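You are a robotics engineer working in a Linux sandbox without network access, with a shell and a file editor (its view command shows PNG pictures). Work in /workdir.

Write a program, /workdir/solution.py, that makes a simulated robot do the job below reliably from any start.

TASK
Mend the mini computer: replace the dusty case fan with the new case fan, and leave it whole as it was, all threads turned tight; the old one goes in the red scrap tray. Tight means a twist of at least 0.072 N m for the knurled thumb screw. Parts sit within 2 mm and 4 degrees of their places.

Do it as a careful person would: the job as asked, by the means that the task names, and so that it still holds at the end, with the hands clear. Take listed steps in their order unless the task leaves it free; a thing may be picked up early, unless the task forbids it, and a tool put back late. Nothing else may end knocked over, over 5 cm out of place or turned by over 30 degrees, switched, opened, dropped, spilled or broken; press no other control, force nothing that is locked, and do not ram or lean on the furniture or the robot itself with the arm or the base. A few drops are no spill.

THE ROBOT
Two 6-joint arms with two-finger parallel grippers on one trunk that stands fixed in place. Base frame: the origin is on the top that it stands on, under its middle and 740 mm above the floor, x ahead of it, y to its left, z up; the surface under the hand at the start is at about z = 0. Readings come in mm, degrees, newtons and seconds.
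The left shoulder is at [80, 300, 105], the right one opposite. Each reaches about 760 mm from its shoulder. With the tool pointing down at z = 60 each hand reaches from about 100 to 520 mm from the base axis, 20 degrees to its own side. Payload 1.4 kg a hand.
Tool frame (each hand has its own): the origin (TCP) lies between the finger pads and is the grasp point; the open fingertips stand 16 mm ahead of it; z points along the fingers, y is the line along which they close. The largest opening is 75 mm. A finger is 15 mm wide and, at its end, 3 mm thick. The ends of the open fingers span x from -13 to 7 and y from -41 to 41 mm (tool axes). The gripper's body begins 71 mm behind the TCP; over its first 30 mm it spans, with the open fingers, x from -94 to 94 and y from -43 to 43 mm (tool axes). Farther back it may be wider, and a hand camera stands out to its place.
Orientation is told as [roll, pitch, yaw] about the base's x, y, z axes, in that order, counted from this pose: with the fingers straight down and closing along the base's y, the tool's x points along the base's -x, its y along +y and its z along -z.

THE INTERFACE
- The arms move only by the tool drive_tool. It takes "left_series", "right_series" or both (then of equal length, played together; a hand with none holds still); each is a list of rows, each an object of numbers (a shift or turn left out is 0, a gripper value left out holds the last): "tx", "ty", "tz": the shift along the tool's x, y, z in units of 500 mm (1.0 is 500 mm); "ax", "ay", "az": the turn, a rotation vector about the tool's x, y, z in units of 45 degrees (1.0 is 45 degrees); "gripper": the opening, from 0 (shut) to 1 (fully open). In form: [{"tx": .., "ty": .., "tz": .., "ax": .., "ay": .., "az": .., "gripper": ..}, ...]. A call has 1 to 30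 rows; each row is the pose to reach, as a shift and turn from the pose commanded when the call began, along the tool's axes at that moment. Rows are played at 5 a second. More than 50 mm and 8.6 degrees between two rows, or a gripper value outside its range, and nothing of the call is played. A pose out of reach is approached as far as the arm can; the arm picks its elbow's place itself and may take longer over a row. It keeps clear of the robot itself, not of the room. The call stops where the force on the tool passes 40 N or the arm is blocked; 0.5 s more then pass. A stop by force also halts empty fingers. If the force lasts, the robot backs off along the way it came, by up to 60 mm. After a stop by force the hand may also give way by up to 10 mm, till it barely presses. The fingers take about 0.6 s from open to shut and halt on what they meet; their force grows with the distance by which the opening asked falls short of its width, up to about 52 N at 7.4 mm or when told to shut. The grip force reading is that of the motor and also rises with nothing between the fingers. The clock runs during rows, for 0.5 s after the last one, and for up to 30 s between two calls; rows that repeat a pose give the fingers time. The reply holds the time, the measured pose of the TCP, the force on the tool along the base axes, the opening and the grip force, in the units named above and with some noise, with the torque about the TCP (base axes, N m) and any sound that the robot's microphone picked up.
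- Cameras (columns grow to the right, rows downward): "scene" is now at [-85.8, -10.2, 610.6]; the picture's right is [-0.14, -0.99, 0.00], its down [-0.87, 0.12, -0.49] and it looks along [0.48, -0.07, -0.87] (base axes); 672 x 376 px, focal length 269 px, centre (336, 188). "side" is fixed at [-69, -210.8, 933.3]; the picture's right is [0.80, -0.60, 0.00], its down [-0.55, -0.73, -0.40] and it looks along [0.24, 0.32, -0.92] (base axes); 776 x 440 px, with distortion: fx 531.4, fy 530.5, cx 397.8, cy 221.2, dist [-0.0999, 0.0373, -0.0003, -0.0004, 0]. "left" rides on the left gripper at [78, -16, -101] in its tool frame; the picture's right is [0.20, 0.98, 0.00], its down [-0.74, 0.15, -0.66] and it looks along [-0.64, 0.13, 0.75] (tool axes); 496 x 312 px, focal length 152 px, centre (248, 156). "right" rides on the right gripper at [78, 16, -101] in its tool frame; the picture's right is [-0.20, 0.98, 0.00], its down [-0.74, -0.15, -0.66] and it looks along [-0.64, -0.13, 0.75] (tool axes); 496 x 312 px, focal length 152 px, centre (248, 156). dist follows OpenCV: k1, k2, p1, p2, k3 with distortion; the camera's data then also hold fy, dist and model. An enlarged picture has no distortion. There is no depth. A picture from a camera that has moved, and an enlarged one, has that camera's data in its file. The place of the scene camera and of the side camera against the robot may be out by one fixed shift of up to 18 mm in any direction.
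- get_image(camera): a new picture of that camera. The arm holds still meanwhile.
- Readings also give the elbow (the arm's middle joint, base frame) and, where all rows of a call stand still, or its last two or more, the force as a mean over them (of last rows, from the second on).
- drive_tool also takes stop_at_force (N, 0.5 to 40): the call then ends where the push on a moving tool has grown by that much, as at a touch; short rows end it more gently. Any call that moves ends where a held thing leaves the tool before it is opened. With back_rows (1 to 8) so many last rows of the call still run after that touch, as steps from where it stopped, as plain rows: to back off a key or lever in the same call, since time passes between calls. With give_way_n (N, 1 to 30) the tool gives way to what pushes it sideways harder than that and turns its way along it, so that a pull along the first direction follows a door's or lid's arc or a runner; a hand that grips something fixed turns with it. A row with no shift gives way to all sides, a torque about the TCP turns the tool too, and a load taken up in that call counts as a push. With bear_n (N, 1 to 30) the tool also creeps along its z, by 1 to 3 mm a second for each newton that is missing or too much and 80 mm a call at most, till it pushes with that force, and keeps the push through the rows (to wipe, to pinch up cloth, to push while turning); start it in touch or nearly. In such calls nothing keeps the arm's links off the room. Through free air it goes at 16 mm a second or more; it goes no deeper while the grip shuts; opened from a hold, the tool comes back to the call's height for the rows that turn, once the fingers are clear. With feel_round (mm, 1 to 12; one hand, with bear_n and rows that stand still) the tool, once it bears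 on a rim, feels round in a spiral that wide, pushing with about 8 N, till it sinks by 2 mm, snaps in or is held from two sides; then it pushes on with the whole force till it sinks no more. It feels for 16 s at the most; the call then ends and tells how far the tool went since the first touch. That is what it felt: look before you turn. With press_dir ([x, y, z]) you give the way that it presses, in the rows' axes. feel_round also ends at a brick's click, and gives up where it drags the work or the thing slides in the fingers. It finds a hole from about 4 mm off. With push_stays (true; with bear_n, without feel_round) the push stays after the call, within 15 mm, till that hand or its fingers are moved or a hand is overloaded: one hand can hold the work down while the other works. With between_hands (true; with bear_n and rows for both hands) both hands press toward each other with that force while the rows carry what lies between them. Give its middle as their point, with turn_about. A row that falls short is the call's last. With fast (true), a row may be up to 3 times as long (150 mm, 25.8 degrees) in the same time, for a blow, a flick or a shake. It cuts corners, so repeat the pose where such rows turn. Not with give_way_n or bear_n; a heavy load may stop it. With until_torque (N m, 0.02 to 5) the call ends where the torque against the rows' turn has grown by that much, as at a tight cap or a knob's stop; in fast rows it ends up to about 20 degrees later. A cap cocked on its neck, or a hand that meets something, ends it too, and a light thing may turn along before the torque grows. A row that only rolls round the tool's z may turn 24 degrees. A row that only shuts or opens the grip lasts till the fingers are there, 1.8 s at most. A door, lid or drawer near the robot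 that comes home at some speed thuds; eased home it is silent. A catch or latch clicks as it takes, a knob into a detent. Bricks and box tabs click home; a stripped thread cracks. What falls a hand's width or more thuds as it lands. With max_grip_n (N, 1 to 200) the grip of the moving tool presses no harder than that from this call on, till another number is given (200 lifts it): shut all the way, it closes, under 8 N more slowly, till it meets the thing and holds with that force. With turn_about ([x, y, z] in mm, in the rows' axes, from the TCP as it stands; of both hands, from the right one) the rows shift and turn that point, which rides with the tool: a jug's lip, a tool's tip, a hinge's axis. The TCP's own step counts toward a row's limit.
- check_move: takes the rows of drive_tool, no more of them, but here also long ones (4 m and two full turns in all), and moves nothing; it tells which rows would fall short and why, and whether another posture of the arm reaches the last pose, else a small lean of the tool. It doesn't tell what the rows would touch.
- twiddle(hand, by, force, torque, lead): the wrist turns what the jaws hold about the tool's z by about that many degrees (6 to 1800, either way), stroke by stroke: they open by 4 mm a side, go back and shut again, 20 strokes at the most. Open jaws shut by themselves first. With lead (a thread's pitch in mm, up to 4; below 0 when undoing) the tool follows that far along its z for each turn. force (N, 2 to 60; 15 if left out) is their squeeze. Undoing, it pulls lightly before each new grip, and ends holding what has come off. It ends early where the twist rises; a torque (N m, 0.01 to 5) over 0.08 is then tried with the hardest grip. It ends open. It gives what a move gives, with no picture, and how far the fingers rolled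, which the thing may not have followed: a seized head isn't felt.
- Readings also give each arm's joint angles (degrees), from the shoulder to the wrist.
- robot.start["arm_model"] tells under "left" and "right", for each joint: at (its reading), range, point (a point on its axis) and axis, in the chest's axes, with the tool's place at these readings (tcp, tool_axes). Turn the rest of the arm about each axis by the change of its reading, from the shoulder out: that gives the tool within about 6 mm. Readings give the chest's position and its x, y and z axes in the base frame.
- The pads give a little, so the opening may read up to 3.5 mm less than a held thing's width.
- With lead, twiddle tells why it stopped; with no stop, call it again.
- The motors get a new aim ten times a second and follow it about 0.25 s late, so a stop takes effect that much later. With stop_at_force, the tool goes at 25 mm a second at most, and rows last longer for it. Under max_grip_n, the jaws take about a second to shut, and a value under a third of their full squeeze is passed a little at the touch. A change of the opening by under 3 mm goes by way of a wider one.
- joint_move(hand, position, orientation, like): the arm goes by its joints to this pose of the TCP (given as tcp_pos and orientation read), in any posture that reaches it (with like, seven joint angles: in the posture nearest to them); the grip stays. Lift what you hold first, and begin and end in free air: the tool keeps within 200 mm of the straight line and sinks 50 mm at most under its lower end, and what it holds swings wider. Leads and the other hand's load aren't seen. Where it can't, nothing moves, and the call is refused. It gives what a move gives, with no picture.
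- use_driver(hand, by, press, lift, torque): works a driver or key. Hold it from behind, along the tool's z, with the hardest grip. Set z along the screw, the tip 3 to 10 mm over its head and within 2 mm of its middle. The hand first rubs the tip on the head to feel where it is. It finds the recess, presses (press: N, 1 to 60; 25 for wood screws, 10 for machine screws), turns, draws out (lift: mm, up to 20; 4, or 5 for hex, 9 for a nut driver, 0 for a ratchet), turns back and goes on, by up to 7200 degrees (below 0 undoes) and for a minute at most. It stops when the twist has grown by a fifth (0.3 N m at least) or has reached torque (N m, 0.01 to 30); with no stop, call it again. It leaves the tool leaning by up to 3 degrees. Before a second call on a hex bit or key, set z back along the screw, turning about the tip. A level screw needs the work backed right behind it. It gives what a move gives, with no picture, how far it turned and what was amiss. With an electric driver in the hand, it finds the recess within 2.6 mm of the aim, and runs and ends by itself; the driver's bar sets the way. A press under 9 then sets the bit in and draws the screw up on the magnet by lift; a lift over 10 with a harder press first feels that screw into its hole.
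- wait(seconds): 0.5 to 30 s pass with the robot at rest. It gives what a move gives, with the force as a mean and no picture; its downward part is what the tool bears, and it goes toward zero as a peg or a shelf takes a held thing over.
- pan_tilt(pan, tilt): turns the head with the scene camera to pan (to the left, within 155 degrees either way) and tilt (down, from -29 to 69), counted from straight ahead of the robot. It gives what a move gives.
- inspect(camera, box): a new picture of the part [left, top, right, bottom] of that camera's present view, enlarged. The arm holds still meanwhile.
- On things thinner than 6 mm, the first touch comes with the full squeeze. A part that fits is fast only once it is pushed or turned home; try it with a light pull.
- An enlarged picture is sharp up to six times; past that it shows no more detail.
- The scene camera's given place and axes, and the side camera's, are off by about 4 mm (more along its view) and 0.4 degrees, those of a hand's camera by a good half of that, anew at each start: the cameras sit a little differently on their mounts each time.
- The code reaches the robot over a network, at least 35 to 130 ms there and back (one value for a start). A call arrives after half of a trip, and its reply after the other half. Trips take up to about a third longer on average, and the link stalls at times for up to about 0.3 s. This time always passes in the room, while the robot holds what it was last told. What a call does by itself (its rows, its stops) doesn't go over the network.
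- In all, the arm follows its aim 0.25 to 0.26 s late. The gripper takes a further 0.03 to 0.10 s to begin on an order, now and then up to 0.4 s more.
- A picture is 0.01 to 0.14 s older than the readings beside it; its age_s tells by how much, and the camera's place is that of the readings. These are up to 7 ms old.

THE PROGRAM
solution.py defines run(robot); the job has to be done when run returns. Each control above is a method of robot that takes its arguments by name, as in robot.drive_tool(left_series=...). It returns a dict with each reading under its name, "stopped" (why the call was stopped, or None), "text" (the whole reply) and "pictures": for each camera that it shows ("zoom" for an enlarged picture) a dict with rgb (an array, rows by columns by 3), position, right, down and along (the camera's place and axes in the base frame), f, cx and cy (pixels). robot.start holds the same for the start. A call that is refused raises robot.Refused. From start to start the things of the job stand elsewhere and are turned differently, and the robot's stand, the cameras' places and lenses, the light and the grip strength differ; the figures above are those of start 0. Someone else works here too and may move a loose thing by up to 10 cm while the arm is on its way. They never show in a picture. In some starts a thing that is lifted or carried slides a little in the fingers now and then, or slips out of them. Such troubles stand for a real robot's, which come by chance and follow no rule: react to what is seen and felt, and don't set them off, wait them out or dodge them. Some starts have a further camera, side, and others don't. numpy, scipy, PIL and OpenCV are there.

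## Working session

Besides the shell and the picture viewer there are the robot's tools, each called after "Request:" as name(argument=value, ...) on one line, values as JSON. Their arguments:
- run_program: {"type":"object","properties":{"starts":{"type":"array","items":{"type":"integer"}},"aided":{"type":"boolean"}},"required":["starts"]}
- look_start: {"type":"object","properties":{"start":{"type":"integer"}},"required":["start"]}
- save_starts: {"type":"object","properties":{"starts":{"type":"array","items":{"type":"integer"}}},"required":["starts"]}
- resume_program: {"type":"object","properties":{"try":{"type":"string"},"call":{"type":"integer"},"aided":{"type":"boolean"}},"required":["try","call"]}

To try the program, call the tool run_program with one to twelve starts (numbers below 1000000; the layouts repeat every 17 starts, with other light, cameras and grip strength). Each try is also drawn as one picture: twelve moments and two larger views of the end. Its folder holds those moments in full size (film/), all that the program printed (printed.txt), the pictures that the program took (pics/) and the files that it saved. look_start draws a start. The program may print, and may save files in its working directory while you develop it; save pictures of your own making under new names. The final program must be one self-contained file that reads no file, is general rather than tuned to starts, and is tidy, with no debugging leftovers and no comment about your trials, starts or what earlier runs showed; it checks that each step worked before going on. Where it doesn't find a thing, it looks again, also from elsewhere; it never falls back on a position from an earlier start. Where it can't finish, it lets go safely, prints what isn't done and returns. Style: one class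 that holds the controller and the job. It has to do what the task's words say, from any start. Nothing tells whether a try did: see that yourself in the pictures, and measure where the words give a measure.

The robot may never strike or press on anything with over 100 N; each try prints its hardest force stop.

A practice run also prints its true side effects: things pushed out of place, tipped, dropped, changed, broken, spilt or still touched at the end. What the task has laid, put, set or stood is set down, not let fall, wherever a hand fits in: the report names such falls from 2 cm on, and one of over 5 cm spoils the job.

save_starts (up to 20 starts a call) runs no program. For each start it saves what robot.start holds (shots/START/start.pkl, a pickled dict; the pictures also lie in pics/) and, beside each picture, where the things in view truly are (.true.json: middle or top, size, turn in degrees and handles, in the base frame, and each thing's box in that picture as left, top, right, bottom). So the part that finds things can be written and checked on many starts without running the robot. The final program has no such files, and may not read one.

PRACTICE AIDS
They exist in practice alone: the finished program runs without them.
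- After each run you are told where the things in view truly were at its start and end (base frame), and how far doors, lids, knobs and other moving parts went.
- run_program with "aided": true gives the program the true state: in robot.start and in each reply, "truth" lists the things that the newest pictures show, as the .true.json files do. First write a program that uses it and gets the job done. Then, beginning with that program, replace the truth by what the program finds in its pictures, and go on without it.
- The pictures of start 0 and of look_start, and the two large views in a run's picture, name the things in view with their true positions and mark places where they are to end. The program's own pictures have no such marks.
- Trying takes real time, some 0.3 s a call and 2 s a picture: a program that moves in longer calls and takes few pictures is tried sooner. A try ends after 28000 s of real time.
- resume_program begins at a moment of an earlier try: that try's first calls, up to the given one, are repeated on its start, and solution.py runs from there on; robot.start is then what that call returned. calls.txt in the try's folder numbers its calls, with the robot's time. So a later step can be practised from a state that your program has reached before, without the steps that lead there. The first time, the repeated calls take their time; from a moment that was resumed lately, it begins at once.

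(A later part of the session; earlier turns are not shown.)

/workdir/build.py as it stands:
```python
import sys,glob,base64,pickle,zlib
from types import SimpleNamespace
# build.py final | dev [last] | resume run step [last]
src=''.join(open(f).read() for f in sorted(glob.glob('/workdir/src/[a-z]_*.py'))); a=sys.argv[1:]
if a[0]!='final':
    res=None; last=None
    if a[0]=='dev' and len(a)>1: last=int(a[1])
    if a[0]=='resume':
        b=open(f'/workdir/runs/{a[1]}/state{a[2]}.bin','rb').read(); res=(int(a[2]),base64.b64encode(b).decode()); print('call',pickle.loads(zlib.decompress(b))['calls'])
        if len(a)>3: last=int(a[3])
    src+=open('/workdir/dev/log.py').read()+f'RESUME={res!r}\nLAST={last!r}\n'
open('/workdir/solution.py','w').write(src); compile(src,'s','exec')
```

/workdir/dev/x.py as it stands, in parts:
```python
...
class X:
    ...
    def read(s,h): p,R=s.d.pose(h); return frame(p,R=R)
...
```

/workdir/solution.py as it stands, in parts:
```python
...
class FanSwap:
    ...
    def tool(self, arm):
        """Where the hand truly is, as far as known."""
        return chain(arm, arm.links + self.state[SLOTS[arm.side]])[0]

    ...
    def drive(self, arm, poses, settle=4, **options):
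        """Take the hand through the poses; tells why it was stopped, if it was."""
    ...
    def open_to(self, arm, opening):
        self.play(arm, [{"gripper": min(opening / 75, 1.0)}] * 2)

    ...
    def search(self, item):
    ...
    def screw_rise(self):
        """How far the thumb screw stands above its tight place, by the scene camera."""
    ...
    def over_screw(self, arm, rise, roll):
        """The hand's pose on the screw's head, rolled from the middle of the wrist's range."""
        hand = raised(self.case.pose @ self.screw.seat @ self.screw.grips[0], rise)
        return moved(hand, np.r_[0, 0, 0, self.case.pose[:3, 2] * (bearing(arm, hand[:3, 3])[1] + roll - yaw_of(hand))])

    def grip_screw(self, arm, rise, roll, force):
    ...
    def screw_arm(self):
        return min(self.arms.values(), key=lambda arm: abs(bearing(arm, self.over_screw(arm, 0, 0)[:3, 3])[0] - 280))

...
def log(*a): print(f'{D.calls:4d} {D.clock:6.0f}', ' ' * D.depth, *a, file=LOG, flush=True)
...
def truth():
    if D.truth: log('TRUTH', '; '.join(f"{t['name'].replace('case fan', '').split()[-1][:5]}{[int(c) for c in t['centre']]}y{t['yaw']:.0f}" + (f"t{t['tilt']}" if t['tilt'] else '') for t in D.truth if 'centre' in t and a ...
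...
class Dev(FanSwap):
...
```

```bash
cd /workdir && V=1 W=190 ./L 034_start31/ 515 680 | grep -v "check\|learn\|r110\|scrap tray\|scene lid\|scene comp" | head -130
```

```text
 515 838 plan -> [left,(0.0,0.0,19.5 y-0.0 t0.0),(225.7,-2.2,30.0 y1.8 t0.1)]
 515 838 PICK left air duct (0.0,0.0,19.5 y-0.0 t0.0) 
 516 843 . l 2 [58.1,642.4,193.9] F [0.0,-4.4,-3.2] Tz 0.03 o 65.3 
 517 850 . l 30 [300.1,269.7,193.5] F [4.4,-0.2,2.8] Tz -0.04 o 65.3 
 518 857 . l 30 [34.6,-124.0,195.1] F [0.4,7.5,-4.1] Tz -0.03 o 65.3 
 519 859 . l 8 [35.4,-130.5,112.4] F [0.2,-9.4,1.7] Tz 0.05 o 65.3 
 520 859 fit 520 left air duct r12 share 0.96 hits 191/199 (59.6,-123.8,9.2 y0.4 t1.1) d [3.7 -7.1 8.8 -2. 0.1 0.4] 0.5s
 521 862 . l 10 [41.7,-137.9,51.1] F [-1.1,-0.2,2.7] Tz 0.02 o 65.3 
 521 862 glide miss [0.8 1. -1.5 0.4 0. 0.2]
 522 862 fit 522 left air duct r6 share 0.05 hits 11/199 (62.1,-118.0,9.4 y-0.9 t1.3) d [2.5 5.7 0.2 -0.1 0.2 -1.3] 0.4s
 523 862 fit 523 left air duct r18 share 0.09 hits 18/199 (41.4,-117.6,9.6 y-2.8 t0.6) d [-18.2 6.2 0.5 0.5 0.3 -3.2] 0.5s
 523 862 RAISED pick RuntimeError('the air duct is not where it was')
 523 862 TRUTH new[192,-8,25]y90; duct[-8,-166,5]y-96; lid[264,-405,11]y-92; screw[204,-462,13]y97; tray[190,-220,15]y-90; compu[215,-20,29]y-90
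 524 864 . l 2 [41.2,-137.8,50.4] F [0.2,2.5,0.8] Tz 0.03 o 71.3 
 525 867 . l 10 [42.0,-135.6,115.9] F [-0.9,8.3,-2.2] Tz 0.08 o 71.3 
 525 867 glide miss [0.9 -0.4 -0.3 -0.2 0. -0.1]
 525 867 BUILD_IN air duct 
 525 867 SURVEY 
 526 873 . l 30 [265.1,172.0,191.5] F [-3.0,2.3,-3.1] Tz 0.07 o 71.3 
 527 880 . l 30 [104.0,604.8,190.0] F [-0.8,-6.5,-3.2] Tz 0.05 o 71.3 
 528 882 . l 9 [59.6,643.8,192.4] F [-0.2,-6.8,-4.6] Tz 0.05 o 71.3 
 532 882 fit 532 scene air duct r9 share 0.03 hits 6/199 (55.2,-119.6,9.1 y0.1 t1.1) d [-4.4 4.2 -0.1 0. -0.1 -0.4] 0.5s
 533 882 fit 533 scene air duct r24 share 0.09 hits 18/199 (30.5,-108.6,9.1 y-3.7 t1.9) d [-29.1 15.2 -0.1 -0.4 -1. -4.1] 0.6s
 533 882 SEARCH air duct 
 536 882 fit 536 scene air duct r20 share 0.97 hits 193/199 (0.2,-166.6,1.0 y-3.8 t1.4) d [-0.3 0.5 1.1 1. 0.5 -0.1] 0.7s
 537 882 misfit -> [284.45,30.92]
 557 882 plan -> [left,(0.0,0.0,19.5 y-0.0 t0.0),(225.7,-2.2,30.0 y1.8 t0.1)]
 557 882 PICK left air duct (0.0,0.0,19.5 y-0.0 t0.0) 
 558 918 . l 2 [59.2,643.5,191.2] F [0.1,-0.1,0.1] Tz 0.04 o 64.6 
 559 925 . l 30 [302.0,282.0,191.7] F [4.8,0.3,3.1] Tz -0.03 o 64.6 
 560 932 . l 30 [76.3,-126.1,193.0] F [-0.6,7.4,-4.7] Tz -0.05 o 64.6 
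 561 935 . l 14 [-23.8,-173.1,115.1] F [0.1,1.7,1.3] Tz 0.03 o 64.6 
 562 935 fit 562 left air duct r12 share 0.98 hits 194/199 (6.7,-177.1,11.8 y-3.3 t1.1) d [6.4 -10.6 10.9 -2.3 0.3 0.5] 0.5s
 563 938 . l 10 [-18.9,-186.3,57.5] F [-0.6,3.4,4.0] Tz 0.06 o 64.4 
 563 938 glide miss [-2.1 1.5 2.6 0.2 0.4 -0.2]
 564 938 fit 564 left air duct r6 share 0.98 hits 194/199 (3.5,-176.1,11.0 y-3.4 t1.5) d [-3.2 1. -0.9 -0.4 0.1 -0.2] 0.3s
 565 940 . l 5 [-23.6,-186.1,54.3] F [-1.0,-7.1,2.9] Tz -0.04 o 64.6 
 565 940 glide miss [-1.7 0.4 -0.8 0.3 0.3 -0.2]
 566 940 fit 566 left air duct r6 share 0.98 hits 195/199 (5.4,-176.2,11.2 y-3.2 t1.5) d [1.9 -0.1 0.2 -0. -0. 0.3] 0.3s
 567 942 . l 5 [-22.0,-186.3,54.6] F [-3.9,-9.8,2.9] Tz -0.12 o 64.6 
 567 942 glide miss [-3.5 0.5 -0.8 0.2 0.4 -0.4]
 568 942 fit 568 left air duct r6 share 0.98 hits 195/199 (5.4,-176.0,11.5 y-3.2 t1.6) d [0. 0.2 0.2 -0.1 -0.1 0.] 0.3s
 569 944 . l 5 [-21.5,-186.4,55.2] F [-2.8,-10.6,2.5] Tz -0.15 o 64.6 
 569 944 glide miss [-3.4 0.2 -0.5 0.1 0.5 -0.4]
 570 944 fit 570 left air duct r6 share 0.98 hits 195/199 (4.9,-176.2,11.4 y-3.3 t1.6) d [-0.5 -0.2 -0. 0. -0. -0.1] 0.4s
 571 946 . l 5 [-20.7,-186.1,55.5] F [-3.2,-10.7,1.9] Tz -0.17 o 64.6 
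 571 946 glide miss [-2.1 0.8 -0.2 -0.2 0.6 -0.2]
 572 946 fit 572 left air duct r6 share 0.98 hits 195/199 (5.2,-176.0,11.3 y-3.2 t1.5) d [0.2 0.2 -0.1 0. 0. 0.] 0.3s
 573 948 . l 4 {'stop_at_force': 22} [-20.2,-186.6,52.9] F [-3.7,-5.4,8.5] Tz -0.06 o 64.4 
 574 949 . l 4 {'stop_at_force': 22} [-19.9,-186.7,51.2] F [-2.7,-1.4,12.5] Tz 0.01 o 64.4 
 574 949 feel HELD [-1.9 0.6 9.5 -0.5 0.6 -0.2]
 574 949 RAISED pick RuntimeError('the fingers did not get the air duct')
 574 949 TRUTH new[192,-8,25]y90; duct[-8,-166,5]y-96; lid[264,-405,11]y-92; screw[204,-462,13]y97; tray[190,-220,15]y-90; compu[215,-20,29]y-90
 575 950 . l 2 [-20.0,-184.2,51.4] F [-3.1,12.0,9.2] Tz 0.02 o 69.9 
 576 953 . l 10 [-14.9,-180.3,115.0] F [-0.3,-11.7,3.3] Tz -0.02 o 70.4 
 576 953 glide miss [4.4 2.2 -2.1 -1.9 -0.8 0.9]
 576 953 BUILD_IN air duct 
 576 953 SURVEY 
 577 959 . l 30 [242.1,110.6,192.4] F [3.0,-2.9,2.6] Tz 0.05 o 70.4 
 578 966 . l 30 [135.3,561.0,185.5] F [-0.8,-4.0,-2.8] Tz 0.07 o 70.4 
 579 969 . l 13 [58.6,640.0,183.7] F [0.2,-6.8,-3.7] Tz 0.03 o 70.4 
 583 969 fit 583 scene air duct r9 share 0.96 hits 191/199 (0.0,-166.3,1.9 y-3.8 t1.6) d [-5.1 9.6 -9.5 3.1 0.1 -0.6] 0.4s
 584 969 misfit -> [284.50,29.79]
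 603 969 RAISED plan RuntimeError('no hand can take the air duct to its place')
 603 969 TRUTH new[192,-8,25]y90; duct[-8,-166,5]y-96; bridg[207,112,7]y-2; lid[264,-405,11]y-92; screw[204,-462,13]y97; dusty[188,-220,9]y-90
 621 969 plan -> [right,(-4.4,0.0,18.7 y180.0 t20.0),(56.0,-120.0,0.0 y-0.0 t0.0)]
 621 969 PICK right air duct (-4.4,0.0,18.7 y180.0 t20.0) 
 622 976 . r 2 [32.6,-615.5,185.6] F [0.1,-0.8,0.6] Tz -0.05 o 65.1 
 623 983 . r 30 [280.0,-265.7,189.8] F [1.2,1.0,0.4] Tz -0.05 o 65.1 
 624 989 . r 30 [9.9,-168.9,130.8] F [-0.6,-0.1,1.6] Tz 0.06 o 65.1 
 625 991 . r 5 [10.4,-169.7,112.0] F [0.7,-2.2,0.1] Tz 0.02 o 65.1 
 626 991 fit 626 right air duct r12 share 0.94 hits 187/199 (3.7,-165.8,2.5 y-3.6 t0.5) d [3.7 0.5 0.7 -1.9 0.6 0.2] 0.5s
 627 994 . r 10 [13.7,-168.5,41.9] F [-0.7,-1.2,2.0] Tz -0.03 o 65.1 
 627 994 glide miss [2.4 -1.1 -0.8 -0.2 -0.3 0.3]
 628 994 fit 628 right air duct r6 share 0.92 hits 183/199 (3.6,-167.0,2.1 y-3.6 t0.8) d [-0.2 -1.1 -0.4 -0. 0.3 0.] 0.3s
 629 996 . r 5 [11.3,-168.7,42.7] F [0.1,1.9,-2.7] Tz 0.07 o 65.1 
 629 996 glide miss [0.8 -0.2 0.1 0. -0.1 0.3]
 630 996 fit 630 right air duct r6 share 0.92 hits 184/199 (3.5,-167.1,2.0 y-3.6 t0.8) d [-0.1 -0.2 -0.1 0. 0.1 -0.] 0.3s
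 631 998 . r 4 {'stop_at_force': 22} [12.0,-169.7,36.4] F [1.3,0.5,2.4] Tz 0.03 o 65.1 
 632 999 . r 4 {'stop_at_force': 22} [11.0,-169.6,31.3] F [1.1,0.5,2.5] Tz 0.09 o 65.1 
 633 1000 . r 3 {'stop_at_force': 22} [10.9,-169.2,27.9] F [0.6,0.4,2.4] Tz 0.07 o 65.1 
 633 1000 feel miss [-0.1 -0.4 -0.2 0.1 -0. -0.2]
 634 1002 . r 2 {'max_grip_n': 25} [11.9,-169.7,27.4] F [-1.4,0.6,0.5] Tz 0.04 o 53.4 
 635 1003 . r 4 {'stop_at_force': 22} [11.1,-168.3,33.8] F [-2.2,1.4,-2.7] Tz 0.05 o 53.4 
 636 1005 . r 4 {'stop_at_force': 22} [10.6,-169.0,39.0] F [-0.8,0.3,-3.7] Tz 0.03 o 53.4 
 636 1005 feel miss [-0.8 1. -0.5 0.3 0.4 -0.2]
 637 1005 fit 637 right air duct r6 share 0.83 hits 125/199 (2.7,-167.2,13.5 y-4.0 t1.4) d [0.1 -1.1 0.4 -0.3 0.2 -0.1] 0.3s
 637 1005 TRUTH new[192,-8,25]y90; duct[-9,-167,16]y-96t1; lid[264,-405,11]y-92; screw[204,-462,13]y97; tray[190,-220,15]y-90; compu[215,-20,29]y-90
 638 1008 . r 12 [62.4,-125.0,63.6] F [-3.2,2.9,0.5] Tz -0.09 o 52.9 
 638 1008 SET_DOWN right (56.0,-120.0,0.0 y-0.0 t0.0) 
 639 1010 . r 5 [63.1,-125.7,53.5] F [-0.1,-1.0,2.2] Tz -0.04 o 52.9 
 639 1010 glide miss [-0.8 -0.2 -0.1 -0. 0.1 0.3]
 640 1010 fit 640 right air duct r6 share 0.59 hits 103/199 (53.2,-120.2,18.0 y0.9 t1.8) d [-2. -0. -11.9 -0.5 1.6 0.6] 0.4s
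 641 1010 fit 641 right air duct r18 share 0.79 hits 120/199 (53.2,-120.3,21.2 y0.8 t9.5) d [-2. -0.1 -8.7 -1.6 9.3 0.3] 0.5s
 642 1010 fit 642 right air duct r48 share 0.81 hits 123/199 (53.3,-120.3,21.4 y0.8 t9.8) d [-1.9 -0.1 -8.6 -1.7 9.6 0.4] 0.6s
 642 1010 LOWER right (56.0,-120.0,0.0 y-0.0 t0.0) 
 643 1013 . r 4 {'stop_at_force': 22} [62.1,-126.3,47.7] F [1.3,0.8,2.2] Tz 0.0 o 52.9 
 644 1014 . r 4 {'stop_at_force': 22} [62.1,-125.6,41.9] F [1.6,0.0,1.6] Tz 0.02 o 52.9 
 645 1015 . r 4 {'stop_at_force': 22} [62.4,-125.9,36.7] F [1.3,0.7,2.1] Tz 0.02 o 52.9 
 646 1017 . r 4 {'stop_at_force': 22} [64.7,-125.5,33.7] F [0.6,1.2,3.9] Tz 0.02 o 52.9 
 647 1018 . r 4 {'stop_at_force': 22} [67.7,-125.7,33.1] F [0.1,0.3,6.5] Tz 0.01 o 52.9 
 647 1018 feel HELD [7.3 -0.9 12.3 -0.8 -0.9 0.9]
 647 1018 LET_GO right 
 648 1020 . r 5 [67.5,-124.0,34.2] F [-0.1,1.2,1.5] Tz 0.0 o 52.9 
 649 1021 . r 2 [67.4,-124.3,34.1] F [2.5,-1.5,1.1] Tz 0.04 o 63.0 
 650 1023 . r 9 [68.7,-124.0,84.4] F [-0.1,0.2,-3.1] Tz -0.02 o 63.0 
 650 1023 glide miss [0.2 0.5 -0.4 0.4 0.3 0.1]
 651 1023 fit 651 right air duct r6 share 0.92 hits 184/199 (64.8,-119.5,1.4 y1.1 t0.6) d [1.1 1.7 1. 0.3 1. 0.3] 0.3s
 652 1025 . r 2 [68.0,-124.0,84.5] F [0.8,0.5,-1.6] Tz -0.01 o 69.0 
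 653 1026 . r 7 [68.7,-124.0,113.9] F [0.6,0.4,-2.7] Tz -0.01 o 69.0 
 653 1026 glide miss [-0. 0.1 -0.4 -0. -0.1 0.]
 653 1026 BUILD_IN air duct 
 653 1026 SURVEY 
 654 1033 . r 30 [244.3,-411.9,190.4] F [-3.2,0.3,-3.3] Tz 0.05 o 69.0 
 655 1039 . r 25 [33.5,-615.2,187.8] F [0.5,6.1,-5.0] Tz 0.04 o 69.0 
 659 1039 fit 659 scene air duct r9 share 0.97 hits 193/199 (62.9,-119.9,-0.4 y0.9 t0.9) d [-1.9 -0.4 -1.8 1.3 -0.6 -0.2] 0.4s
 660 1039 misfit -> [201.70,31.78]
```

```bash
cd /workdir && for d in runs/032_* runs/034_*; do N=$(grep "STEP 10" $d/log.txt | awk '{print $1}'); [ -z "$N" ] && continue; echo -n "$(basename $d) "; awk -v n=$N '$1>=n' $d/log.txt | awk '/screw_rise ->/ && !r {r=$NF; printf "rise %s ", r} /(glide|feel) miss/ {m=$0; sub(/.*miss /,"",m); gsub(/ +/," ",m); split(m,a,/[][ ]+/); mm=a[2]","a[3]","a[4]} /max_grip_n/ {p=1} /TRUTH/ && p {p=0; k++; if(k<=4){match($0,/screw[^;]*/); printf "| %s %s ", mm, substr($0,RSTART+5,RLENGTH-5)}} END {print " n="k}'; done; grep TRUTH runs/034_start26/log.txt | awk '{match($0,/tray[^;]*/); t=substr($0,RSTART,RLENGTH); if(RSTART && t!=o) print $1,t; if(RSTART) o=t}'
```

```text
032_start17 rise 3.40 | -0.4,0.1,-0.3 [206, -29, 67]y-72 | -0.4,0.1,-0.3 [206, -30, 66]y109 | -0.5,-0.5,-0.2 [207, -30, 66]y-70 | -0.3,-0.3,-0.6 [207, -31, 66]y110  n=15
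032_start18 rise 4.34 | -0.3,-0.4,-1. [206, -29, 67]y-81 | -0.3,-0.4,-1. [206, -29, 66]y100 | -0.3,-0.4,-1. [206, -29, 66]y-80 | -0.3,-0.4,-1. [206, -29, 66]y100  n=15
032_start19 rise 3.56 | 0.7,0.1,0.5 [206, -29, 67]y-85 | 0.4,-0.2,-0.8 [206, -29, 66]y95 | 0.4,-0.2,-0.8 [206, -29, 66]y-86 | -0.2,-0.1,0.2 [206, -29, 66]y95  n=15
032_start20 rise 3.91 | -0.8,1.5,0.7 [206, -28, 67]y-78 | -0.8,1.5,0.7 [206, -28, 66]y101 | 0.3,-0.6,0.1 [206, -28, 66]y-80 | 1.,1.3,0.1 [206, -29, 66]y100  n=15
032_start22 rise 5.13 | -0.4,0.4,0.1 [201, -124, 67]y84 | -0.1,0.9,0. [201, -124, 67]y-96 | -0.4,-0.1,-0.2 [202, -126, 66]y83 | -0.4,-0.1,-0.2 [203, -126, 66]y-96  n=15
032_start23 rise 4.62 | 0.2,-0.8,0.4 [207, -81, 67]y-88 | -0.7,0.1,-0.5 [209, -83, 67]y93 | 0.4,0.7,-0.6 [211, -85, 66]y-86 | 0.2,-0.3,0.2 [213, -86, 66]y94  n=15
032_start25 rise 4.00 | 0.3,0.4,-0.4 [206, 21, 67]y-108 | 0.3,0.4,-0.4 [206, 21, 66]y74 | -0.3,0.3,-0.3 [206, 21, 66]y-105 | -0.2,-0.6,-0.2 [205, 21, 66]y76  n=15
032_start26 rise 4.89 | -0.1,-0.1,-0.1 [206, -29, 67]y-80 | 0.,-0.4,-0.6 [206, -29, 67]y100 | -0.1,-0.5,0.1 [206, -29, 66]y-80 | -0.1,-0.5,0.1 [206, -29, 66]y99  n=21
032_start27 rise 3.44 | 0.8,-0.4,0.9 [206, -29, 67]y-85 | -0.3,0.1,-0.6 [206, -29, 66]y95 | -0.3,0.1,-0.6 [205, -28, 66]y-84 | 0.3,-0.3,-0.3 [206, -29, 66]y96  n=15
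032_start33 rise 3.60 | -0.2,-0.4,-0.6 [206, -29, 67]y-88 | 0.3,0.6,-0.2 [206, -29, 67]y94 | 0.3,0.6,-0.2 [206, -29, 66]y-84 | 0.3,0.6,-0.2 [206, -29, 66]y97  n=15
034_start19 rise 4.41 | 0.4,0.2,0.1 [206, -29, 67]y101 | 0.4,0.2,0.1 [206, -29, 67]y-79 | 0.4,0.2,0.1 [206, -29, 66]y101 | 0.6,-1.,-0.4 [206, -29, 66]y-80  n=14
034_start21 rise 4.31 | 0.,0.6,-0.6 [206, -29, 67]y90 | 0.,0.6,-0.6 [206, -29, 67]y-88 | 0.,0.6,-0.6 [206, -29, 66]y94 | -0.6,0.1,0.1 [207, -30, 66]y-85  n=14
034_start23 rise 4.62 | -0.5,-2.3,-1.1 [206, -81, 68]y91 | 0.2,-0.5,-0.3 [218, -115, 8]y-97t90  n=2
034_start24 rise 3.47 | -0.6,0.5,0.3 [208, 69, 67]y89 | 0.3,0.2,0.2 [208, 69, 67]y-92 | 0.4,-0.2,0.6 [208, 69, 66]y88 | -0.,0.8,-0.5 [208, 69, 66]y-93  n=14
034_start25 rise 3.52 | 0.,-0.,-0.2 [207, 20, 67]y91 | 0.,-0.,-0.2 [207, 20, 67]y-89 | 0.5,0.3,-0.4 [207, 20, 66]y91 | 0.5,0.3,-0.4 [206, 20, 66]y-89  n=14
034_start26 rise 4.52 | -0.6,-0.1,-0.6 [206, -29, 67]y100 | 0.2,0.3,0.1 [206, -29, 67]y-80 | 0.2,0.3,0.1 [206, -29, 66]y101 | -0.1,-0.7,-0.1 [206, -29, 66]y-80  n=14
034_start28 rise 4.25 | -0.7,0.7,-0.2 [206, -29, 67]y92 | -0.7,0.7,-0.2 [205, -28, 67]y-86 | -0.1,0.9,0. [205, -28, 66]y96 | -0.1,0.9,0. [205, -28, 66]y-84  n=14
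034_start29 rise 4.94 | -0.2,-0.6,-0.4 [206, -29, 67]y91 | -0.1,1.,-0. [206, -30, 67]y-87 | 0.1,0.,0. [206, -30, 66]y94 | 0.1,0.,0. [206, -30, 66]y-85  n=14
034_start30 rise 4.78 | 0.3,-0.3,-0.2 [206, -129, 67]y84 | -0.8,-0.,0.3 [207, -130, 67]y-96 | -0.8,-0.,0.3 [206, -130, 66]y84 | 0.4,-0.6,-0.1 [206, -130, 66]y-96  n=14
034_start31 rise 4.77 | 0.2,-0.4,-0.5 [156, -79, 67]y105 | -0.2,-0.3,-0.2 [157, -80, 67]y-75 | -0.7,-0.2,-0.3 [157, -80, 67]y105 | 0.1,0.6,-0. [156, -80, 66]y-75  n=14
034_start32 rise 4.91 | -0.2,0.4,0.8 [156, -79, 67]y78 | -0.,0.5,0. [156, -79, 67]y-101 | 0.3,0.6,0.5 [156, -79, 66]y79 | 0.3,0.6,0.5 [156, -80, 66]y-101  n=14
71 tray[240, -170, 15]y-90
409 tray[238, -176, 15]y-90
```

```bash
cd /workdir && for d in runs/032_* runs/034_*; do N=$(grep "STEP 2" $d/log.txt | awk '{print $1}'); [ -z "$N" ] && continue; echo -n "$(basename $d) "; awk -v n=$N '$1<=n' $d/log.txt | awk '/screw_rise ->/ {printf "RISE %s ", $NF} /max_grip_n/ {p=1} /TRUTH/ && p {p=0; k++; if(k>=11){match($0,/screw[^;]*/); printf "| %s ", substr($0,RSTART+5,RLENGTH-5)}} END {print " n="k}'; done
```

```text
032_start17 RISE 0.10 | [206, -29, 67]y95 | [206, -29, 67]y-85 RISE 4.94 | [206, -29, 67]y98 | [206, -29, 67]y-83 | [206, -29, 67]y101 RISE 4.96  n=15
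032_start18 RISE -0.22 | [206, -29, 67]y91 | [206, -29, 67]y-88 RISE 4.60 | [206, -29, 67]y92 | [206, -29, 67]y-86 | [206, -29, 67]y98 RISE 4.91  n=15
032_start19 RISE 0.14 | [206, -29, 67]y93 | [206, -29, 67]y-87 RISE 5.06 | [206, -29, 67]y94 | [206, -29, 67]y-85 | [206, -29, 67]y94 RISE 4.75  n=15
032_start20 RISE 0.03 | [206, -29, 67]y93 | [206, -29, 67]y-87 RISE 5.05 | [206, -29, 67]y94 | [206, -29, 67]y-83 | [206, -28, 67]y98 RISE 4.50  n=15
032_start22 RISE 0.30 | [201, -125, 67]y76 RISE 3.33 | [201, -124, 67]y-103 | [201, -124, 67]y77 | [201, -124, 67]y-102 RISE 4.30  n=14
032_start23 RISE 0.01 | [206, -80, 67]y91 | [207, -80, 67]y-89 RISE 4.46 | [206, -80, 67]y91 | [207, -80, 67]y-89 | [207, -81, 67]y91 RISE 4.11  n=15
032_start24 RISE 0.10 | [208, 69, 67]y83 | [207, 70, 67]y-97 RISE 4.40 | [208, 69, 67]y82 | [207, 69, 67]y-96 | [207, 69, 67]y84 RISE 4.47  n=15
032_start25 RISE -0.12 | [206, 21, 67]y80 | [206, 21, 67]y-100 RISE 4.44 | [206, 21, 67]y80 | [206, 21, 67]y-100 | [206, 21, 67]y80 RISE 4.41  n=15
032_start26 RISE 0.09 | [206, -29, 67]y94 | [207, -30, 67]y-86 RISE 4.69 | [206, -29, 67]y94 | [207, -30, 67]y-85 | [207, -30, 67]y98 RISE 4.83  n=15
032_start27 RISE 0.10 | [206, -29, 67]y92 | [206, -29, 67]y-88 RISE 4.72 | [206, -29, 67]y94 | [206, -29, 67]y-86 | [206, -29, 67]y93 RISE 4.83  n=15
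032_start28 RISE 2.24 RISE 4.65 RISE 5.89  n=9
032_start33 RISE -0.04 | [206, -29, 67]y91 | [206, -29, 67]y-88 RISE 4.74 | [206, -29, 67]y90 | [206, -29, 67]y-90 | [206, -29, 67]y89 RISE 4.88  n=15
034_start12 | [206, -29, 66]y-91 | [206, -29, 67]y90 RISE 4.37 | [206, -29, 67]y-90 | [205, -28, 67]y92 | [206, -28, 67]y-88 RISE 4.52  n=15
034_start19 | [206, -29, 66]y-87 | [206, -29, 67]y93 RISE 5.13 | [206, -29, 67]y-85 | [206, -29, 68]y94 | [206, -29, 67]y-85 RISE 5.06  n=15
034_start21 | [206, -29, 66]y-89 | [206, -29, 67]y91 RISE 4.28 | [206, -29, 67]y-88 | [206, -29, 67]y92 | [206, -29, 67]y-83 RISE 4.61  n=15
034_start23 | [206, -80, 66]y-89 | [206, -80, 67]y91 RISE 4.88 | [206, -80, 67]y-88 | [206, -80, 67]y92 | [206, -80, 68]y-88 RISE 5.09  n=15
034_start24 | [208, 69, 66]y-97 | [208, 69, 67]y83 RISE 4.44 | [208, 69, 67]y-97 | [208, 69, 67]y82t1 | [208, 69, 67]y-98 RISE 3.86  n=15
034_start25 | [206, 21, 66]y-100 | [206, 20, 67]y80 RISE 4.14 | [206, 20, 67]y-100 | [206, 20, 67]y80 | [207, 21, 67]y-100t1 RISE 3.78  n=15
034_start26 | [206, -29, 66]y-84 | [206, -29, 67]y96 RISE 4.54 | [206, -29, 68]y-83 | [206, -29, 67]y97 | [206, -29, 67]y-83t1 RISE 4.73  n=15
034_start28 | [206, -29, 66]y-90 | [206, -29, 67]y90 RISE 4.15 | [206, -29, 67]y-90 | [206, -29, 67]y90 | [206, -28, 67]y-87 RISE 4.26  n=15
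034_start29 | [206, -29, 66]y-90 | [206, -29, 67]y90 RISE 4.51 | [206, -29, 67]y-89 | [205, -29, 67]y91 | [206, -30, 67]y-88 RISE 4.49  n=15
034_start30 | [206, -129, 66]y-97 | [206, -129, 67]y82 RISE 4.23 | [206, -129, 67]y-98 | [205, -129, 67]y82t1 | [206, -129, 67]y-98 RISE 4.86  n=15
034_start31 | [156, -79, 67]y-84 | [156, -79, 67]y96 RISE 4.30 | [156, -79, 67]y-84 | [156, -80, 67]y96 | [156, -79, 67]y-84 RISE 4.51  n=15
034_start32 | [156, -79, 66]y-96 | [156, -79, 67]y84 RISE 3.98 | [156, -79, 67]y-97 | [156, -80, 67]y81 | [156, -80, 67]y-102 RISE 4.60  n=15
```

```bash
cd /workdir && V=1 W=120 ./L 034_start23/ 118 173 | grep " \. \|GRIP\|glide miss\|feel" | head -70; V=1 W=170 ./L 034_start26/ 392 410 | grep -v "check\|learn"
```

```text
 118 336 . r 30 [204.9,-69.5,91.0] F [2.7,3.8,1.0] Tz 0.07 o 27.4 
 120 338 . r 2 {'max_grip_n': 30} [204.6,-69.2,90.8] F [-4.2,-3.8,0.8] Tz 0.05 o 15.4 
 121 344 . r 26 [204.5,-62.6,92.3] F [1.1,3.9,5.5] Tz -0.06 o 15.6 
 122 345 . r 2 [203.8,-63.2,91.1] F [1.6,2.4,0.9] Tz -0.06 o 27.4 
 122 345 GRIP_SCREW right 3.15 -90.00 30 
 123 352 . r 29 [205.1,-69.4,91.3] F [2.5,2.6,-0.1] Tz 0.09 o 27.4 
 125 353 . r 2 {'max_grip_n': 30} [205.0,-69.3,91.0] F [3.2,5.3,-0.5] Tz 0.09 o 15.4 
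 126 359 . r 26 [203.7,-62.3,92.6] F [1.8,3.0,5.4] Tz -0.09 o 15.4 
 127 360 . r 2 [204.7,-62.0,92.2] F [-0.5,0.4,2.2] Tz -0.1 o 27.4 
 127 360 GRIP_SCREW right 3.50 -90.00 30 
 128 367 . r 30 [205.9,-70.6,90.9] F [3.1,3.9,1.4] Tz 0.05 o 27.4 
 130 369 . r 2 {'max_grip_n': 30} [205.9,-70.4,90.5] F [3.2,4.1,-0.5] Tz 0.05 o 15.4 
 131 375 . r 27 [203.0,-61.6,91.9] F [0.8,2.6,4.6] Tz -0.09 o 15.4 
 132 376 . r 2 [203.0,-62.5,91.1] F [0.6,0.9,0.0] Tz -0.09 o 27.4 
 132 376 GRIP_SCREW right 3.85 -90.00 30 
 133 382 . r 29 [204.8,-70.5,91.6] F [2.4,3.3,1.9] Tz 0.09 o 27.4 
 135 384 . r 5 [205.4,-70.9,90.9] F [-4.1,-3.1,-1.1] Tz 0.02 o 27.4 
 135 384 glide miss [-0.7 -1. -0.4 0. 0.1 -0.]
 136 386 . r 5 [205.5,-70.0,90.9] F [-1.5,-2.9,-1.1] Tz 0.06 o 27.4 
 136 386 glide miss [-0.2 -0.3 -0.5 -0.1 0.2 -0.]
 137 387 . r 2 {'max_grip_n': 30} [205.6,-70.1,90.9] F [-2.7,-3.3,0.2] Tz 0.02 o 15.4 
 138 393 . r 26 [204.2,-62.4,92.8] F [0.7,3.9,3.7] Tz -0.11 o 15.4 
 139 394 . r 2 [203.9,-61.9,92.6] F [-1.9,-4.6,-1.7] Tz -0.01 o 27.4 
 140 401 . r 30 [235.5,-463.5,192.4] F [-3.7,3.2,-3.3] Tz 0.05 o 27.4 
 141 406 . r 22 [39.5,-637.5,192.1] F [0.2,5.9,-5.0] Tz 0.06 o 27.4 
 144 406 GRIP_SCREW right 3.10 -90.00 30 
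 145 409 . r 2 [39.3,-637.1,191.8] F [0.7,-2.6,2.3] Tz 0.03 o 30.4 
 146 416 . r 30 [290.2,-252.3,191.5] F [3.9,-0.4,3.6] Tz 0.08 o 30.4 
 147 420 . r 20 [206.8,-71.3,110.8] F [-0.9,-0.6,1.7] Tz 0.02 o 30.4 
 149 422 . r 5 [206.0,-70.8,104.4] F [0.5,1.4,1.5] Tz 0.03 o 30.4 
 149 422 glide miss [0.3 -0.5 -1.3 -0.2 0.1 0.2]
 150 424 . r 4 {'stop_at_force': 22} [206.0,-69.8,98.8] F [-1.2,-1.0,2.4] Tz 0.09 o 30.4 
 151 425 . r 4 {'stop_at_force': 22} [207.2,-70.2,92.6] F [0.2,-0.1,1.7] Tz 0.09 o 30.4 
 152 426 . r 2 {'stop_at_force': 22} [207.6,-70.1,91.6] F [3.2,3.9,1.5] Tz 0.03 o 30.4 
 152 426 feel miss [0.5 0.6 0.4 -0. 0. 0.1]
 154 428 . r 5 [204.6,-69.3,91.2] F [3.4,2.9,1.1] Tz 0.04 o 30.4 
 154 428 glide miss [0. -0.1 0.1 0.1 0.3 -0.2]
 155 430 . r 2 {'max_grip_n': 30} [204.1,-69.1,91.6] F [3.8,1.9,3.4] Tz 0.0 o 15.4 
 156 435 . r 26 [204.4,-62.5,93.2] F [0.5,3.3,5.2] Tz -0.07 o 15.4 
 157 437 . r 2 [205.1,-63.0,93.0] F [-0.6,-1.7,0.3] Tz -0.07 o 27.4 
 157 437 GRIP_SCREW right 3.45 -90.00 30 
 158 443 . r 30 [205.5,-69.8,91.7] F [2.6,4.4,2.1] Tz 0.04 o 27.4 
 160 445 . r 2 {'max_grip_n': 30} [205.3,-70.0,92.0] F [2.7,3.1,2.8] Tz 0.05 o 15.4 
 161 451 . r 26 [204.7,-62.5,93.7] F [1.3,4.2,5.7] Tz -0.04 o 15.4 
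 162 452 . r 2 [204.8,-62.4,93.4] F [0.2,0.7,2.6] Tz -0.08 o 27.4 
 162 452 GRIP_SCREW right 3.80 -90.00 30 
 163 459 . r 30 [205.6,-69.7,92.8] F [3.4,3.9,0.4] Tz 0.06 o 27.4 
 165 461 . r 5 [205.6,-70.5,91.3] F [2.2,4.2,1.8] Tz 0.04 o 27.4 
 165 461 glide miss [-0.3 -0.7 -0.3 -0. 0.1 0.1]
 166 463 . r 2 {'max_grip_n': 30} [205.5,-69.7,91.2] F [-2.4,-2.1,-0.4] Tz 0.08 o 15.4 
 167 468 . r 26 [204.3,-62.3,92.2] F [0.5,3.3,3.0] Tz -0.07 o 15.4 
 168 470 . r 2 [203.7,-62.4,91.3] F [2.7,3.5,1.9] Tz -0.07 o 27.4 
 169 476 . r 30 [236.0,-463.7,190.7] F [-3.2,2.5,-3.5] Tz 0.04 o 27.4 
 170 481 . r 22 [39.8,-637.9,192.1] F [0.5,5.2,-4.4] Tz 0.07 o 27.4 
 392 724 . r 4 {'stop_at_force': 22} [232.3,60.1,66.7] F [1.8,0.2,-2.8] Tz -0.01 o 49.3 
 393 725 . r 3 {'stop_at_force': 22} [232.9,60.1,71.3] F [-0.9,-0.5,-3.5] Tz 0.06 o 49.3 
 393 725 feel miss [-0. 0.2 -0.1 -0.1 -0. 0.]
 394 725 fit 394 right dusty fan r6 share 0.82 hits 126/188 (232.2,35.9,41.5 y-1.3 t0.5) d [0.1 0.1 0.4 0.1 0.2 -0.1] 0.6s
 394 725 TRUTH new[204,158,5]y-32; lid[302,-350,11]y-89; screw[242,-413,13]y103t32; dusty[243,42,47]y-90; compu[265,30,29]y-90; tray[240,-170,15]y-90
 395 730 . r 19 [235.6,-156.4,68.3] F [-0.3,0.4,1.0] Tz -0.03 o 49.3 
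 396 730 fit 396 right scrap tray r12 share 0.99 hits 85/236 (223.2,-179.4,-0.2 y-1.2 t0.4) d [-0.8 -3.5 -5.3 0.2 -0.8 0.3] 0.3s
 396 730 SET_DOWN right (223.2,-179.4,3.8 y-1.2 t0.4) 
 397 732 . r 5 [236.4,-156.8,57.9] F [-0.2,1.0,2.3] Tz -0.02 o 49.3 
 397 732 glide miss [0.7 1.5 -1. 0.2 -0. -0.]
 398 732 fit 398 right dusty fan r6 share 0.92 hits 140/188 (223.8,-177.8,32.9 y-1.2 t0.3) d [-0.1 -0. 0.1 -0.1 0.1 -0.] 0.6s
 398 732 LOWER right (223.2,-179.4,3.8 y-1.2 t0.4) 
 399 734 . r 4 {'stop_at_force': 22} [237.0,-156.6,52.1] F [-1.0,-0.4,1.7] Tz -0.03 o 49.3 
 400 735 . r 4 {'stop_at_force': 22} [236.6,-157.1,45.3] F [-1.3,0.3,2.2] Tz -0.04 o 49.3 
 401 736 . r 4 {'stop_at_force': 22} [237.5,-156.6,39.8] F [-1.2,-0.3,2.2] Tz -0.03 o 49.3 
 402 738 . r 4 {'stop_at_force': 22} [236.8,-156.7,34.0] F [-0.4,0.4,1.3] Tz -0.05 o 49.3 
 403 739 . r 4 {'stop_at_force': 22} [237.2,-156.6,28.4] F [-0.6,0.0,2.7] Tz -0.07 o 49.3 
 404 740 . r 4 {'stop_at_force': 22} [235.8,-157.1,25.3] F [2.7,0.9,15.7] Tz 0.01 o 49.3 
 405 742 . r 4 {'stop_at_force': 22} [233.3,-158.6,21.5] F [-0.2,1.0,24.9] Tz 0.02 o 49.3 
 405 742 feel HELD [-3.4 -1.3 5.2 -0.1 0.7 0.1]
 405 742 LET_GO right 
 406 743 . r 5 [234.8,-157.2,24.3] F [3.0,2.4,13.2] Tz 0.03 o 49.3 
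 407 744 . r 2 [233.4,-157.9,23.9] F [-1.2,0.8,12.9] Tz 0.02 o 59.2 
 408 747 . r 9 [232.6,-160.0,74.1] F [-1.5,-1.2,-2.3] Tz -0.02 o 59.2 
 408 747 glide miss [0.2 -0.6 -0.4 0.1 -0.2 0.1]
 409 747 fit 409 right dusty fan r6 share 0.93 hits 175/188 (221.9,-183.3,1.2 y-0.8 t0.8) d [2.4 -2.7 4.1 -0.3 -0.5 0.3] 0.6s
 409 747 TRUTH new[204,158,5]y-32; lid[302,-350,11]y-89; screw[242,-413,13]y103t32; dusty[238,-174,9]y-90; tray[238,-176,15]y-90; compu[265,30,29]y-90
 409 747 STEP 6 fit the new fan
 410 749 . r 2 [232.6,-159.8,74.6] F [-1.6,-1.0,-1.1] Tz -0.06 o 65.3 
```

```bash
cd /workdir && python - <<'E'
import re,glob,numpy as np
rows=[]
for f in glob.glob('runs/03[24]_*/log.txt'):
    L=open(f).read().split('\n')
    for i,l in enumerate(L[:-1]):
        m=re.search(r"\. ([lr]) \d+ \{'stop_at_force': 22\} \[(.*?)\] F \[(.*?)\]",l)
        if m and "stop_at_force" in L[i+1] and "stop_at_force" in L[i+2]:
            p=np.array(eval(m[2])); F=eval(m[3]); b=(60,300 if m[1]=='l' else -300)
            rows.append((np.hypot(*(p[:2]-b)),F[2]))
rows=np.array(rows)
for r in range(100,520,40):
    s=rows[(rows[:,0]>=r)&(rows[:,0]<r+40),1]
    if len(s): print(r,len(s),np.percentile(s,[0,1,10,90,99,100]).round(1))
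E
cat > dev/exp_bear.py <<'E'

def _tighten(self):
    rise = max(self.screw_rise(), 0)
    arm = self.screw_arm()
    for k,(sense,bear) in enumerate(((1,3),(1,3),(1,1),(-1,3),(-1,3),(-1,5))):
        self.grip_screw(arm, rise, -90 * sense, 30)
        z0=self.tool(arm)[2,3]
        self.drive(arm, [self.over_screw(arm, rise, (180 * part - 90) * sense) for part in np.linspace(0, 1, 27)[1:]], 0, bear_n=bear, **({'until_torque':0.12} if sense<0 else {}))
        log('dz',self.tool(arm)[2,3]-z0); truth()
        self.open_to(arm, 27)
        log('dz open',self.tool(arm)[2,3]-z0); truth()
Dev.tighten_screw=_tighten
E
python build.py resume 034_start23 10 11; cat dev/exp_bear.py >> solution.py
```

```text
100 5 [-3.3 -3.3 -3.3  2.4  2.4  2.4]
140 20 [-3.3 -3.3 -2.6  2.5  2.9  2.9]
180 146 [-4.1 -3.9 -2.5  2.6  3.3  3.4]
220 262 [-4.3 -3.9  0.4  2.6  3.1  3.9]
260 75 [-1.4 -1.2  0.4  2.4  2.9  3.1]
300 158 [-4.  -3.7 -0.7  2.8  9.9 13.7]
340 42 [-3.6 -3.5 -2.9  2.6  2.9  3. ]
380 84 [-3.9 -3.8 -3.2  2.6  2.9  3.3]
420 51 [-3.3 -3.  -1.2  2.2  3.2  3.4]
call 705
```

Request:
resume_program(try="034_start23", call=705, aided=true)

```text
start 23: the program ran to its end; ended at 1196 s after 54 calls; force stops 0; side effects: none; picture: runs/035_start23/film.png
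truly, at the start (base frame, mm): new case fan middle [233.0, 140.0, 5.0], turned -137.0 degrees; mini computer lid middle [265.0, -20.0, 63.0], turned -90.0 degrees; knurled thumb screw middle [206.0, -79.0, 63.0], turned -90.0 degrees; scrap top [240.0, -220.0, 4.0], turned -90.0 degrees; green cross screwdriver middle [381.0, 335.0, 70.0], turned -90.0 degrees; netbook blower middle [288.0, 330.0, 4.0], turned -90.0 degrees; screwdriver foot middle [380.0, 335.0, 20.0], turned -90.0 degrees; silver cross screw middle [200.0, 329.0, 18.0], turned -90.0 degrees; red scrap tray middle [240.0, -220.0, 15.0], turned -90.0 degrees; screw rail middle [200.0, 315.0, 9.0], turned -90.0 degrees; silver cross screw middle [200.0, 357.0, 18.0], turned -90.0 degrees; flat netbook battery middle [290.0, 442.0, 17.0], turned 0.0 degrees; leaflet middle [464.0, -39.0, 133.0], turned -89.0 degrees; mini computer middle [265.0, -20.0, 29.0], turned -90.0 degrees; blue netbook middle [285.0, 650.0, 13.0], turned -90.0 degrees; nickel contact plate middle [167.0, -640.0, 15.0], turned -90.0 degrees
truly, at the end (base frame, mm): new case fan middle [243.0, -9.0, 25.0], turned 0.0 degrees; mini computer lid middle [265.0, -21.0, 63.0], turned -90.0 degrees; knurled thumb screw middle [206.0, -80.0, 66.0], turned 94.0 degrees; dusty case fan middle [242.0, -220.0, 9.0], turned -90.0 degrees; scrap top [240.0, -220.0, 4.0], turned -90.0 degrees; mini computer middle [265.0, -21.0, 29.0], turned -89.0 degrees; red scrap tray middle [240.0, -220.0, 15.0], turned -90.0 degrees; leaflet middle [464.0, -39.0, 133.0], turned -89.0 degrees; blue netbook middle [285.0, 650.0, 13.0], turned -90.0 degrees; flat netbook battery middle [290.0, 442.0, 17.0], turned 0.0 degrees; silver cross screw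 middle [200.0, 357.0, 18.0], turned -90.0 degrees; silver cross screw middle [200.0, 329.0, 18.0], turned -90.0 degrees; screw rail middle [200.0, 315.0, 9.0], turned -90.0 degrees; netbook blower middle [288.0, 330.0, 4.0], turned -90.0 degrees; green cross screwdriver middle [381.0, 335.0, 70.0], turned -90.0 degrees
Done.
```

```bash
cd /workdir; V=1 W=330 ./L 035_start23/ | grep -v "fit\|learn" | sed -E 's/new\[[^;]*; //; s/; (dusty|compu|tray).*//' | tail -75
```

```text
 724 1098 . r 2 [203.9,-62.4,89.6] F [-0.3,-2.7,-0.1] Tz -0.08 o 27.6 
 724 1098 dz open -1.8950012168763521
 724 1098 TRUTH lid[265,-21,63]y-90; screw[206,-80,67]y93
 724 1098 GRIP_SCREW right 4.62 -90 30 
 725 1104 . r 29 [204.2,-70.5,89.2] F [2.6,3.9,0.9] Tz 0.09 o 27.6 
 727 1106 . r 5 [205.3,-71.4,89.7] F [-1.0,-1.5,-0.9] Tz 0.06 o 27.6 
 727 1106 glide miss [-0.3 -1.4 -2.9 -0.1 -0.1 0.1]
 728 1108 . r 5 [204.9,-70.8,90.7] F [-0.5,-1.3,-1.8] Tz 0.06 o 27.6 
 728 1108 glide miss [-0.2 -1.1 -2.1 -0.1 -0. 0.1]
 729 1109 . r 2 {'max_grip_n': 30} [205.3,-70.6,90.8] F [-4.0,-4.1,0.4] Tz 0.0 o 15.4 
 729 1109 TRUTH lid[265,-21,63]y-90; screw[206,-80,67]y93
 730 1115 . r 26 {'bear_n': 3} [203.7,-62.7,88.1] F [0.5,2.4,5.0] Tz -0.2 o 15.6 
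 730 1115 dz -2.6320559489345356
 730 1115 TRUTH lid[265,-21,63]y-90; screw[206,-80,67]y93
 731 1116 . r 2 [204.1,-62.6,87.4] F [1.3,1.8,0.7] Tz -0.06 o 27.6 
 731 1116 dz open -3.3876858043512925
 731 1116 TRUTH lid[265,-21,63]y-90; screw[206,-80,67]y93
 731 1116 GRIP_SCREW right 4.62 -90 30 
 732 1122 . r 29 [207.7,-69.7,86.9] F [2.6,4.2,1.4] Tz 0.04 o 27.6 
 734 1124 . r 5 [202.2,-69.5,89.6] F [0.4,-1.7,-2.4] Tz 0.02 o 27.6 
 734 1124 glide miss [-1.4 -0.3 -3.8 -0. 0.2 -0.1]
 735 1126 . r 5 [204.6,-70.3,91.0] F [-2.5,-0.1,-2.8] Tz -0.07 o 27.6 
 735 1126 glide miss [-0.3 -0.1 -2.3 0.1 0.1 -0.2]
 736 1128 . r 2 {'max_grip_n': 30} [204.9,-70.2,91.2] F [-0.6,0.7,0.0] Tz -0.05 o 15.4 
 736 1128 TRUTH lid[265,-21,63]y-90; screw[206,-80,67]y93
 737 1133 . r 26 {'bear_n': 1} [204.9,-63.6,92.4] F [-0.2,2.9,4.1] Tz -0.06 o 15.4 
 737 1133 dz 1.4787669383830604
 737 1133 TRUTH lid[265,-21,63]y-90; screw[206,-80,67]y-88t1
 738 1135 . r 2 [204.4,-63.3,92.2] F [1.0,1.5,1.0] Tz -0.03 o 27.4 
 738 1135 dz open 1.5037048700716298
 738 1135 TRUTH lid[265,-21,63]y-90; screw[206,-80,67]y-87
 738 1135 GRIP_SCREW right 4.62 90 30 
 739 1136 . r 5 [203.3,-64.2,89.7] F [-2.9,-3.2,-1.8] Tz 0.0 o 27.4 
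 741 1138 . r 5 [204.3,-63.2,91.9] F [-3.2,-3.5,-0.9] Tz -0.09 o 27.4 
 741 1138 glide miss [-0.6 -0.4 -2.4 0. 0.2 -0.]
 742 1140 . r 5 [203.8,-62.8,93.5] F [-1.6,-2.8,-1.8] Tz -0.02 o 27.4 
 742 1140 glide miss [-0.5 -0.3 -0.9 -0.2 0.3 -0.]
 743 1141 . r 2 {'max_grip_n': 30} [203.7,-63.0,93.6] F [2.6,3.5,3.3] Tz 0.03 o 15.4 
 743 1141 TRUTH lid[265,-21,63]y-90; screw[206,-81,67]y-87t1
 744 1151 . r 26 {'bear_n': 3,'until_torque': 0.12} [206.3,-70.8,90.8] F [2.7,2.1,5.4] Tz 0.04 o 15.4 
 744 1151 dz -3.125261966300343
 744 1151 TRUTH lid[265,-21,63]y-90; screw[206,-80,67]y94
 745 1152 . r 2 [207.5,-69.5,90.7] F [-0.3,0.6,1.7] Tz 0.06 o 27.4 
 745 1152 dz open -2.9919675759659867
 745 1152 TRUTH lid[265,-21,63]y-90; screw[206,-80,67]y94
 745 1152 GRIP_SCREW right 4.62 90 30 
 746 1158 . r 29 [202.7,-60.9,89.5] F [0.9,2.5,1.2] Tz -0.05 o 27.4 
 748 1160 . r 5 [204.4,-62.1,92.5] F [-2.6,-3.0,-2.3] Tz -0.05 o 27.4 
 748 1160 glide miss [-0.7 0.8 -2. 0.2 0. 0.2]
 749 1162 . r 5 [205.8,-62.6,93.1] F [-2.5,-4.3,-2.2] Tz -0.04 o 27.4 
 749 1162 glide miss [0.7 0.4 -1.4 0. -0.1 -0.]
 750 1163 . r 2 {'max_grip_n': 30} [204.9,-63.3,93.6] F [-1.4,-1.0,0.1] Tz -0.01 o 15.4 
 750 1163 TRUTH lid[265,-21,63]y-90; screw[206,-80,67]y94
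 751 1173 . r 26 {'bear_n': 3,'until_torque': 0.12} [205.3,-70.1,90.9] F [2.0,2.3,6.5] Tz 0.06 o 15.4 
 751 1173 dz -2.5381056032858282
 751 1173 TRUTH lid[265,-21,63]y-90; screw[206,-80,67]y-86
 752 1174 . r 2 [206.6,-69.0,90.5] F [0.4,-1.0,0.2] Tz 0.05 o 27.4 
 752 1174 dz open -3.5324632983437994
 752 1174 TRUTH lid[265,-21,63]y-90; screw[206,-80,67]y-86
 752 1174 GRIP_SCREW right 4.62 90 30 
 753 1181 . r 29 [203.5,-60.8,89.3] F [1.9,4.1,1.0] Tz -0.08 o 27.4 
 755 1183 . r 5 [205.0,-62.0,91.1] F [-0.5,0.1,-3.6] Tz -0.04 o 27.4 
 755 1183 glide miss [0.2 0.9 -3.8 -0.1 0. 0.1]
 756 1184 . r 5 [204.7,-62.9,92.6] F [-0.6,0.6,-2.9] Tz -0.1 o 27.4 
 756 1184 glide miss [-0.1 0.1 -2.3 -0.1 0. 0.1]
 757 1186 . r 2 {'max_grip_n': 30} [204.4,-63.0,93.7] F [0.3,0.4,-0.2] Tz -0.07 o 15.4 
 757 1186 TRUTH lid[265,-21,63]y-90; screw[206,-80,67]y-86
 758 1195 . r 26 {'bear_n': 5,'until_torque': 0.12} [205.5,-70.4,90.6] F [2.4,1.0,7.6] Tz 0.1 o 15.4 
 758 1195 dz -3.4732631488706716
 758 1195 TRUTH lid[265,-21,63]y-90; screw[206,-80,66]y95
 759 1196 . r 2 [206.3,-69.3,88.7] F [3.0,2.2,1.4] Tz 0.08 o 27.4 
 759 1196 dz open -5.549433119390912
 759 1196 TRUTH lid[265,-21,63]y-90; screw[206,-80,66]y94
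 759 1196 END
 759 1196 TRUTH lid[265,-21,63]y-90; screw[206,-80,66]y94
```

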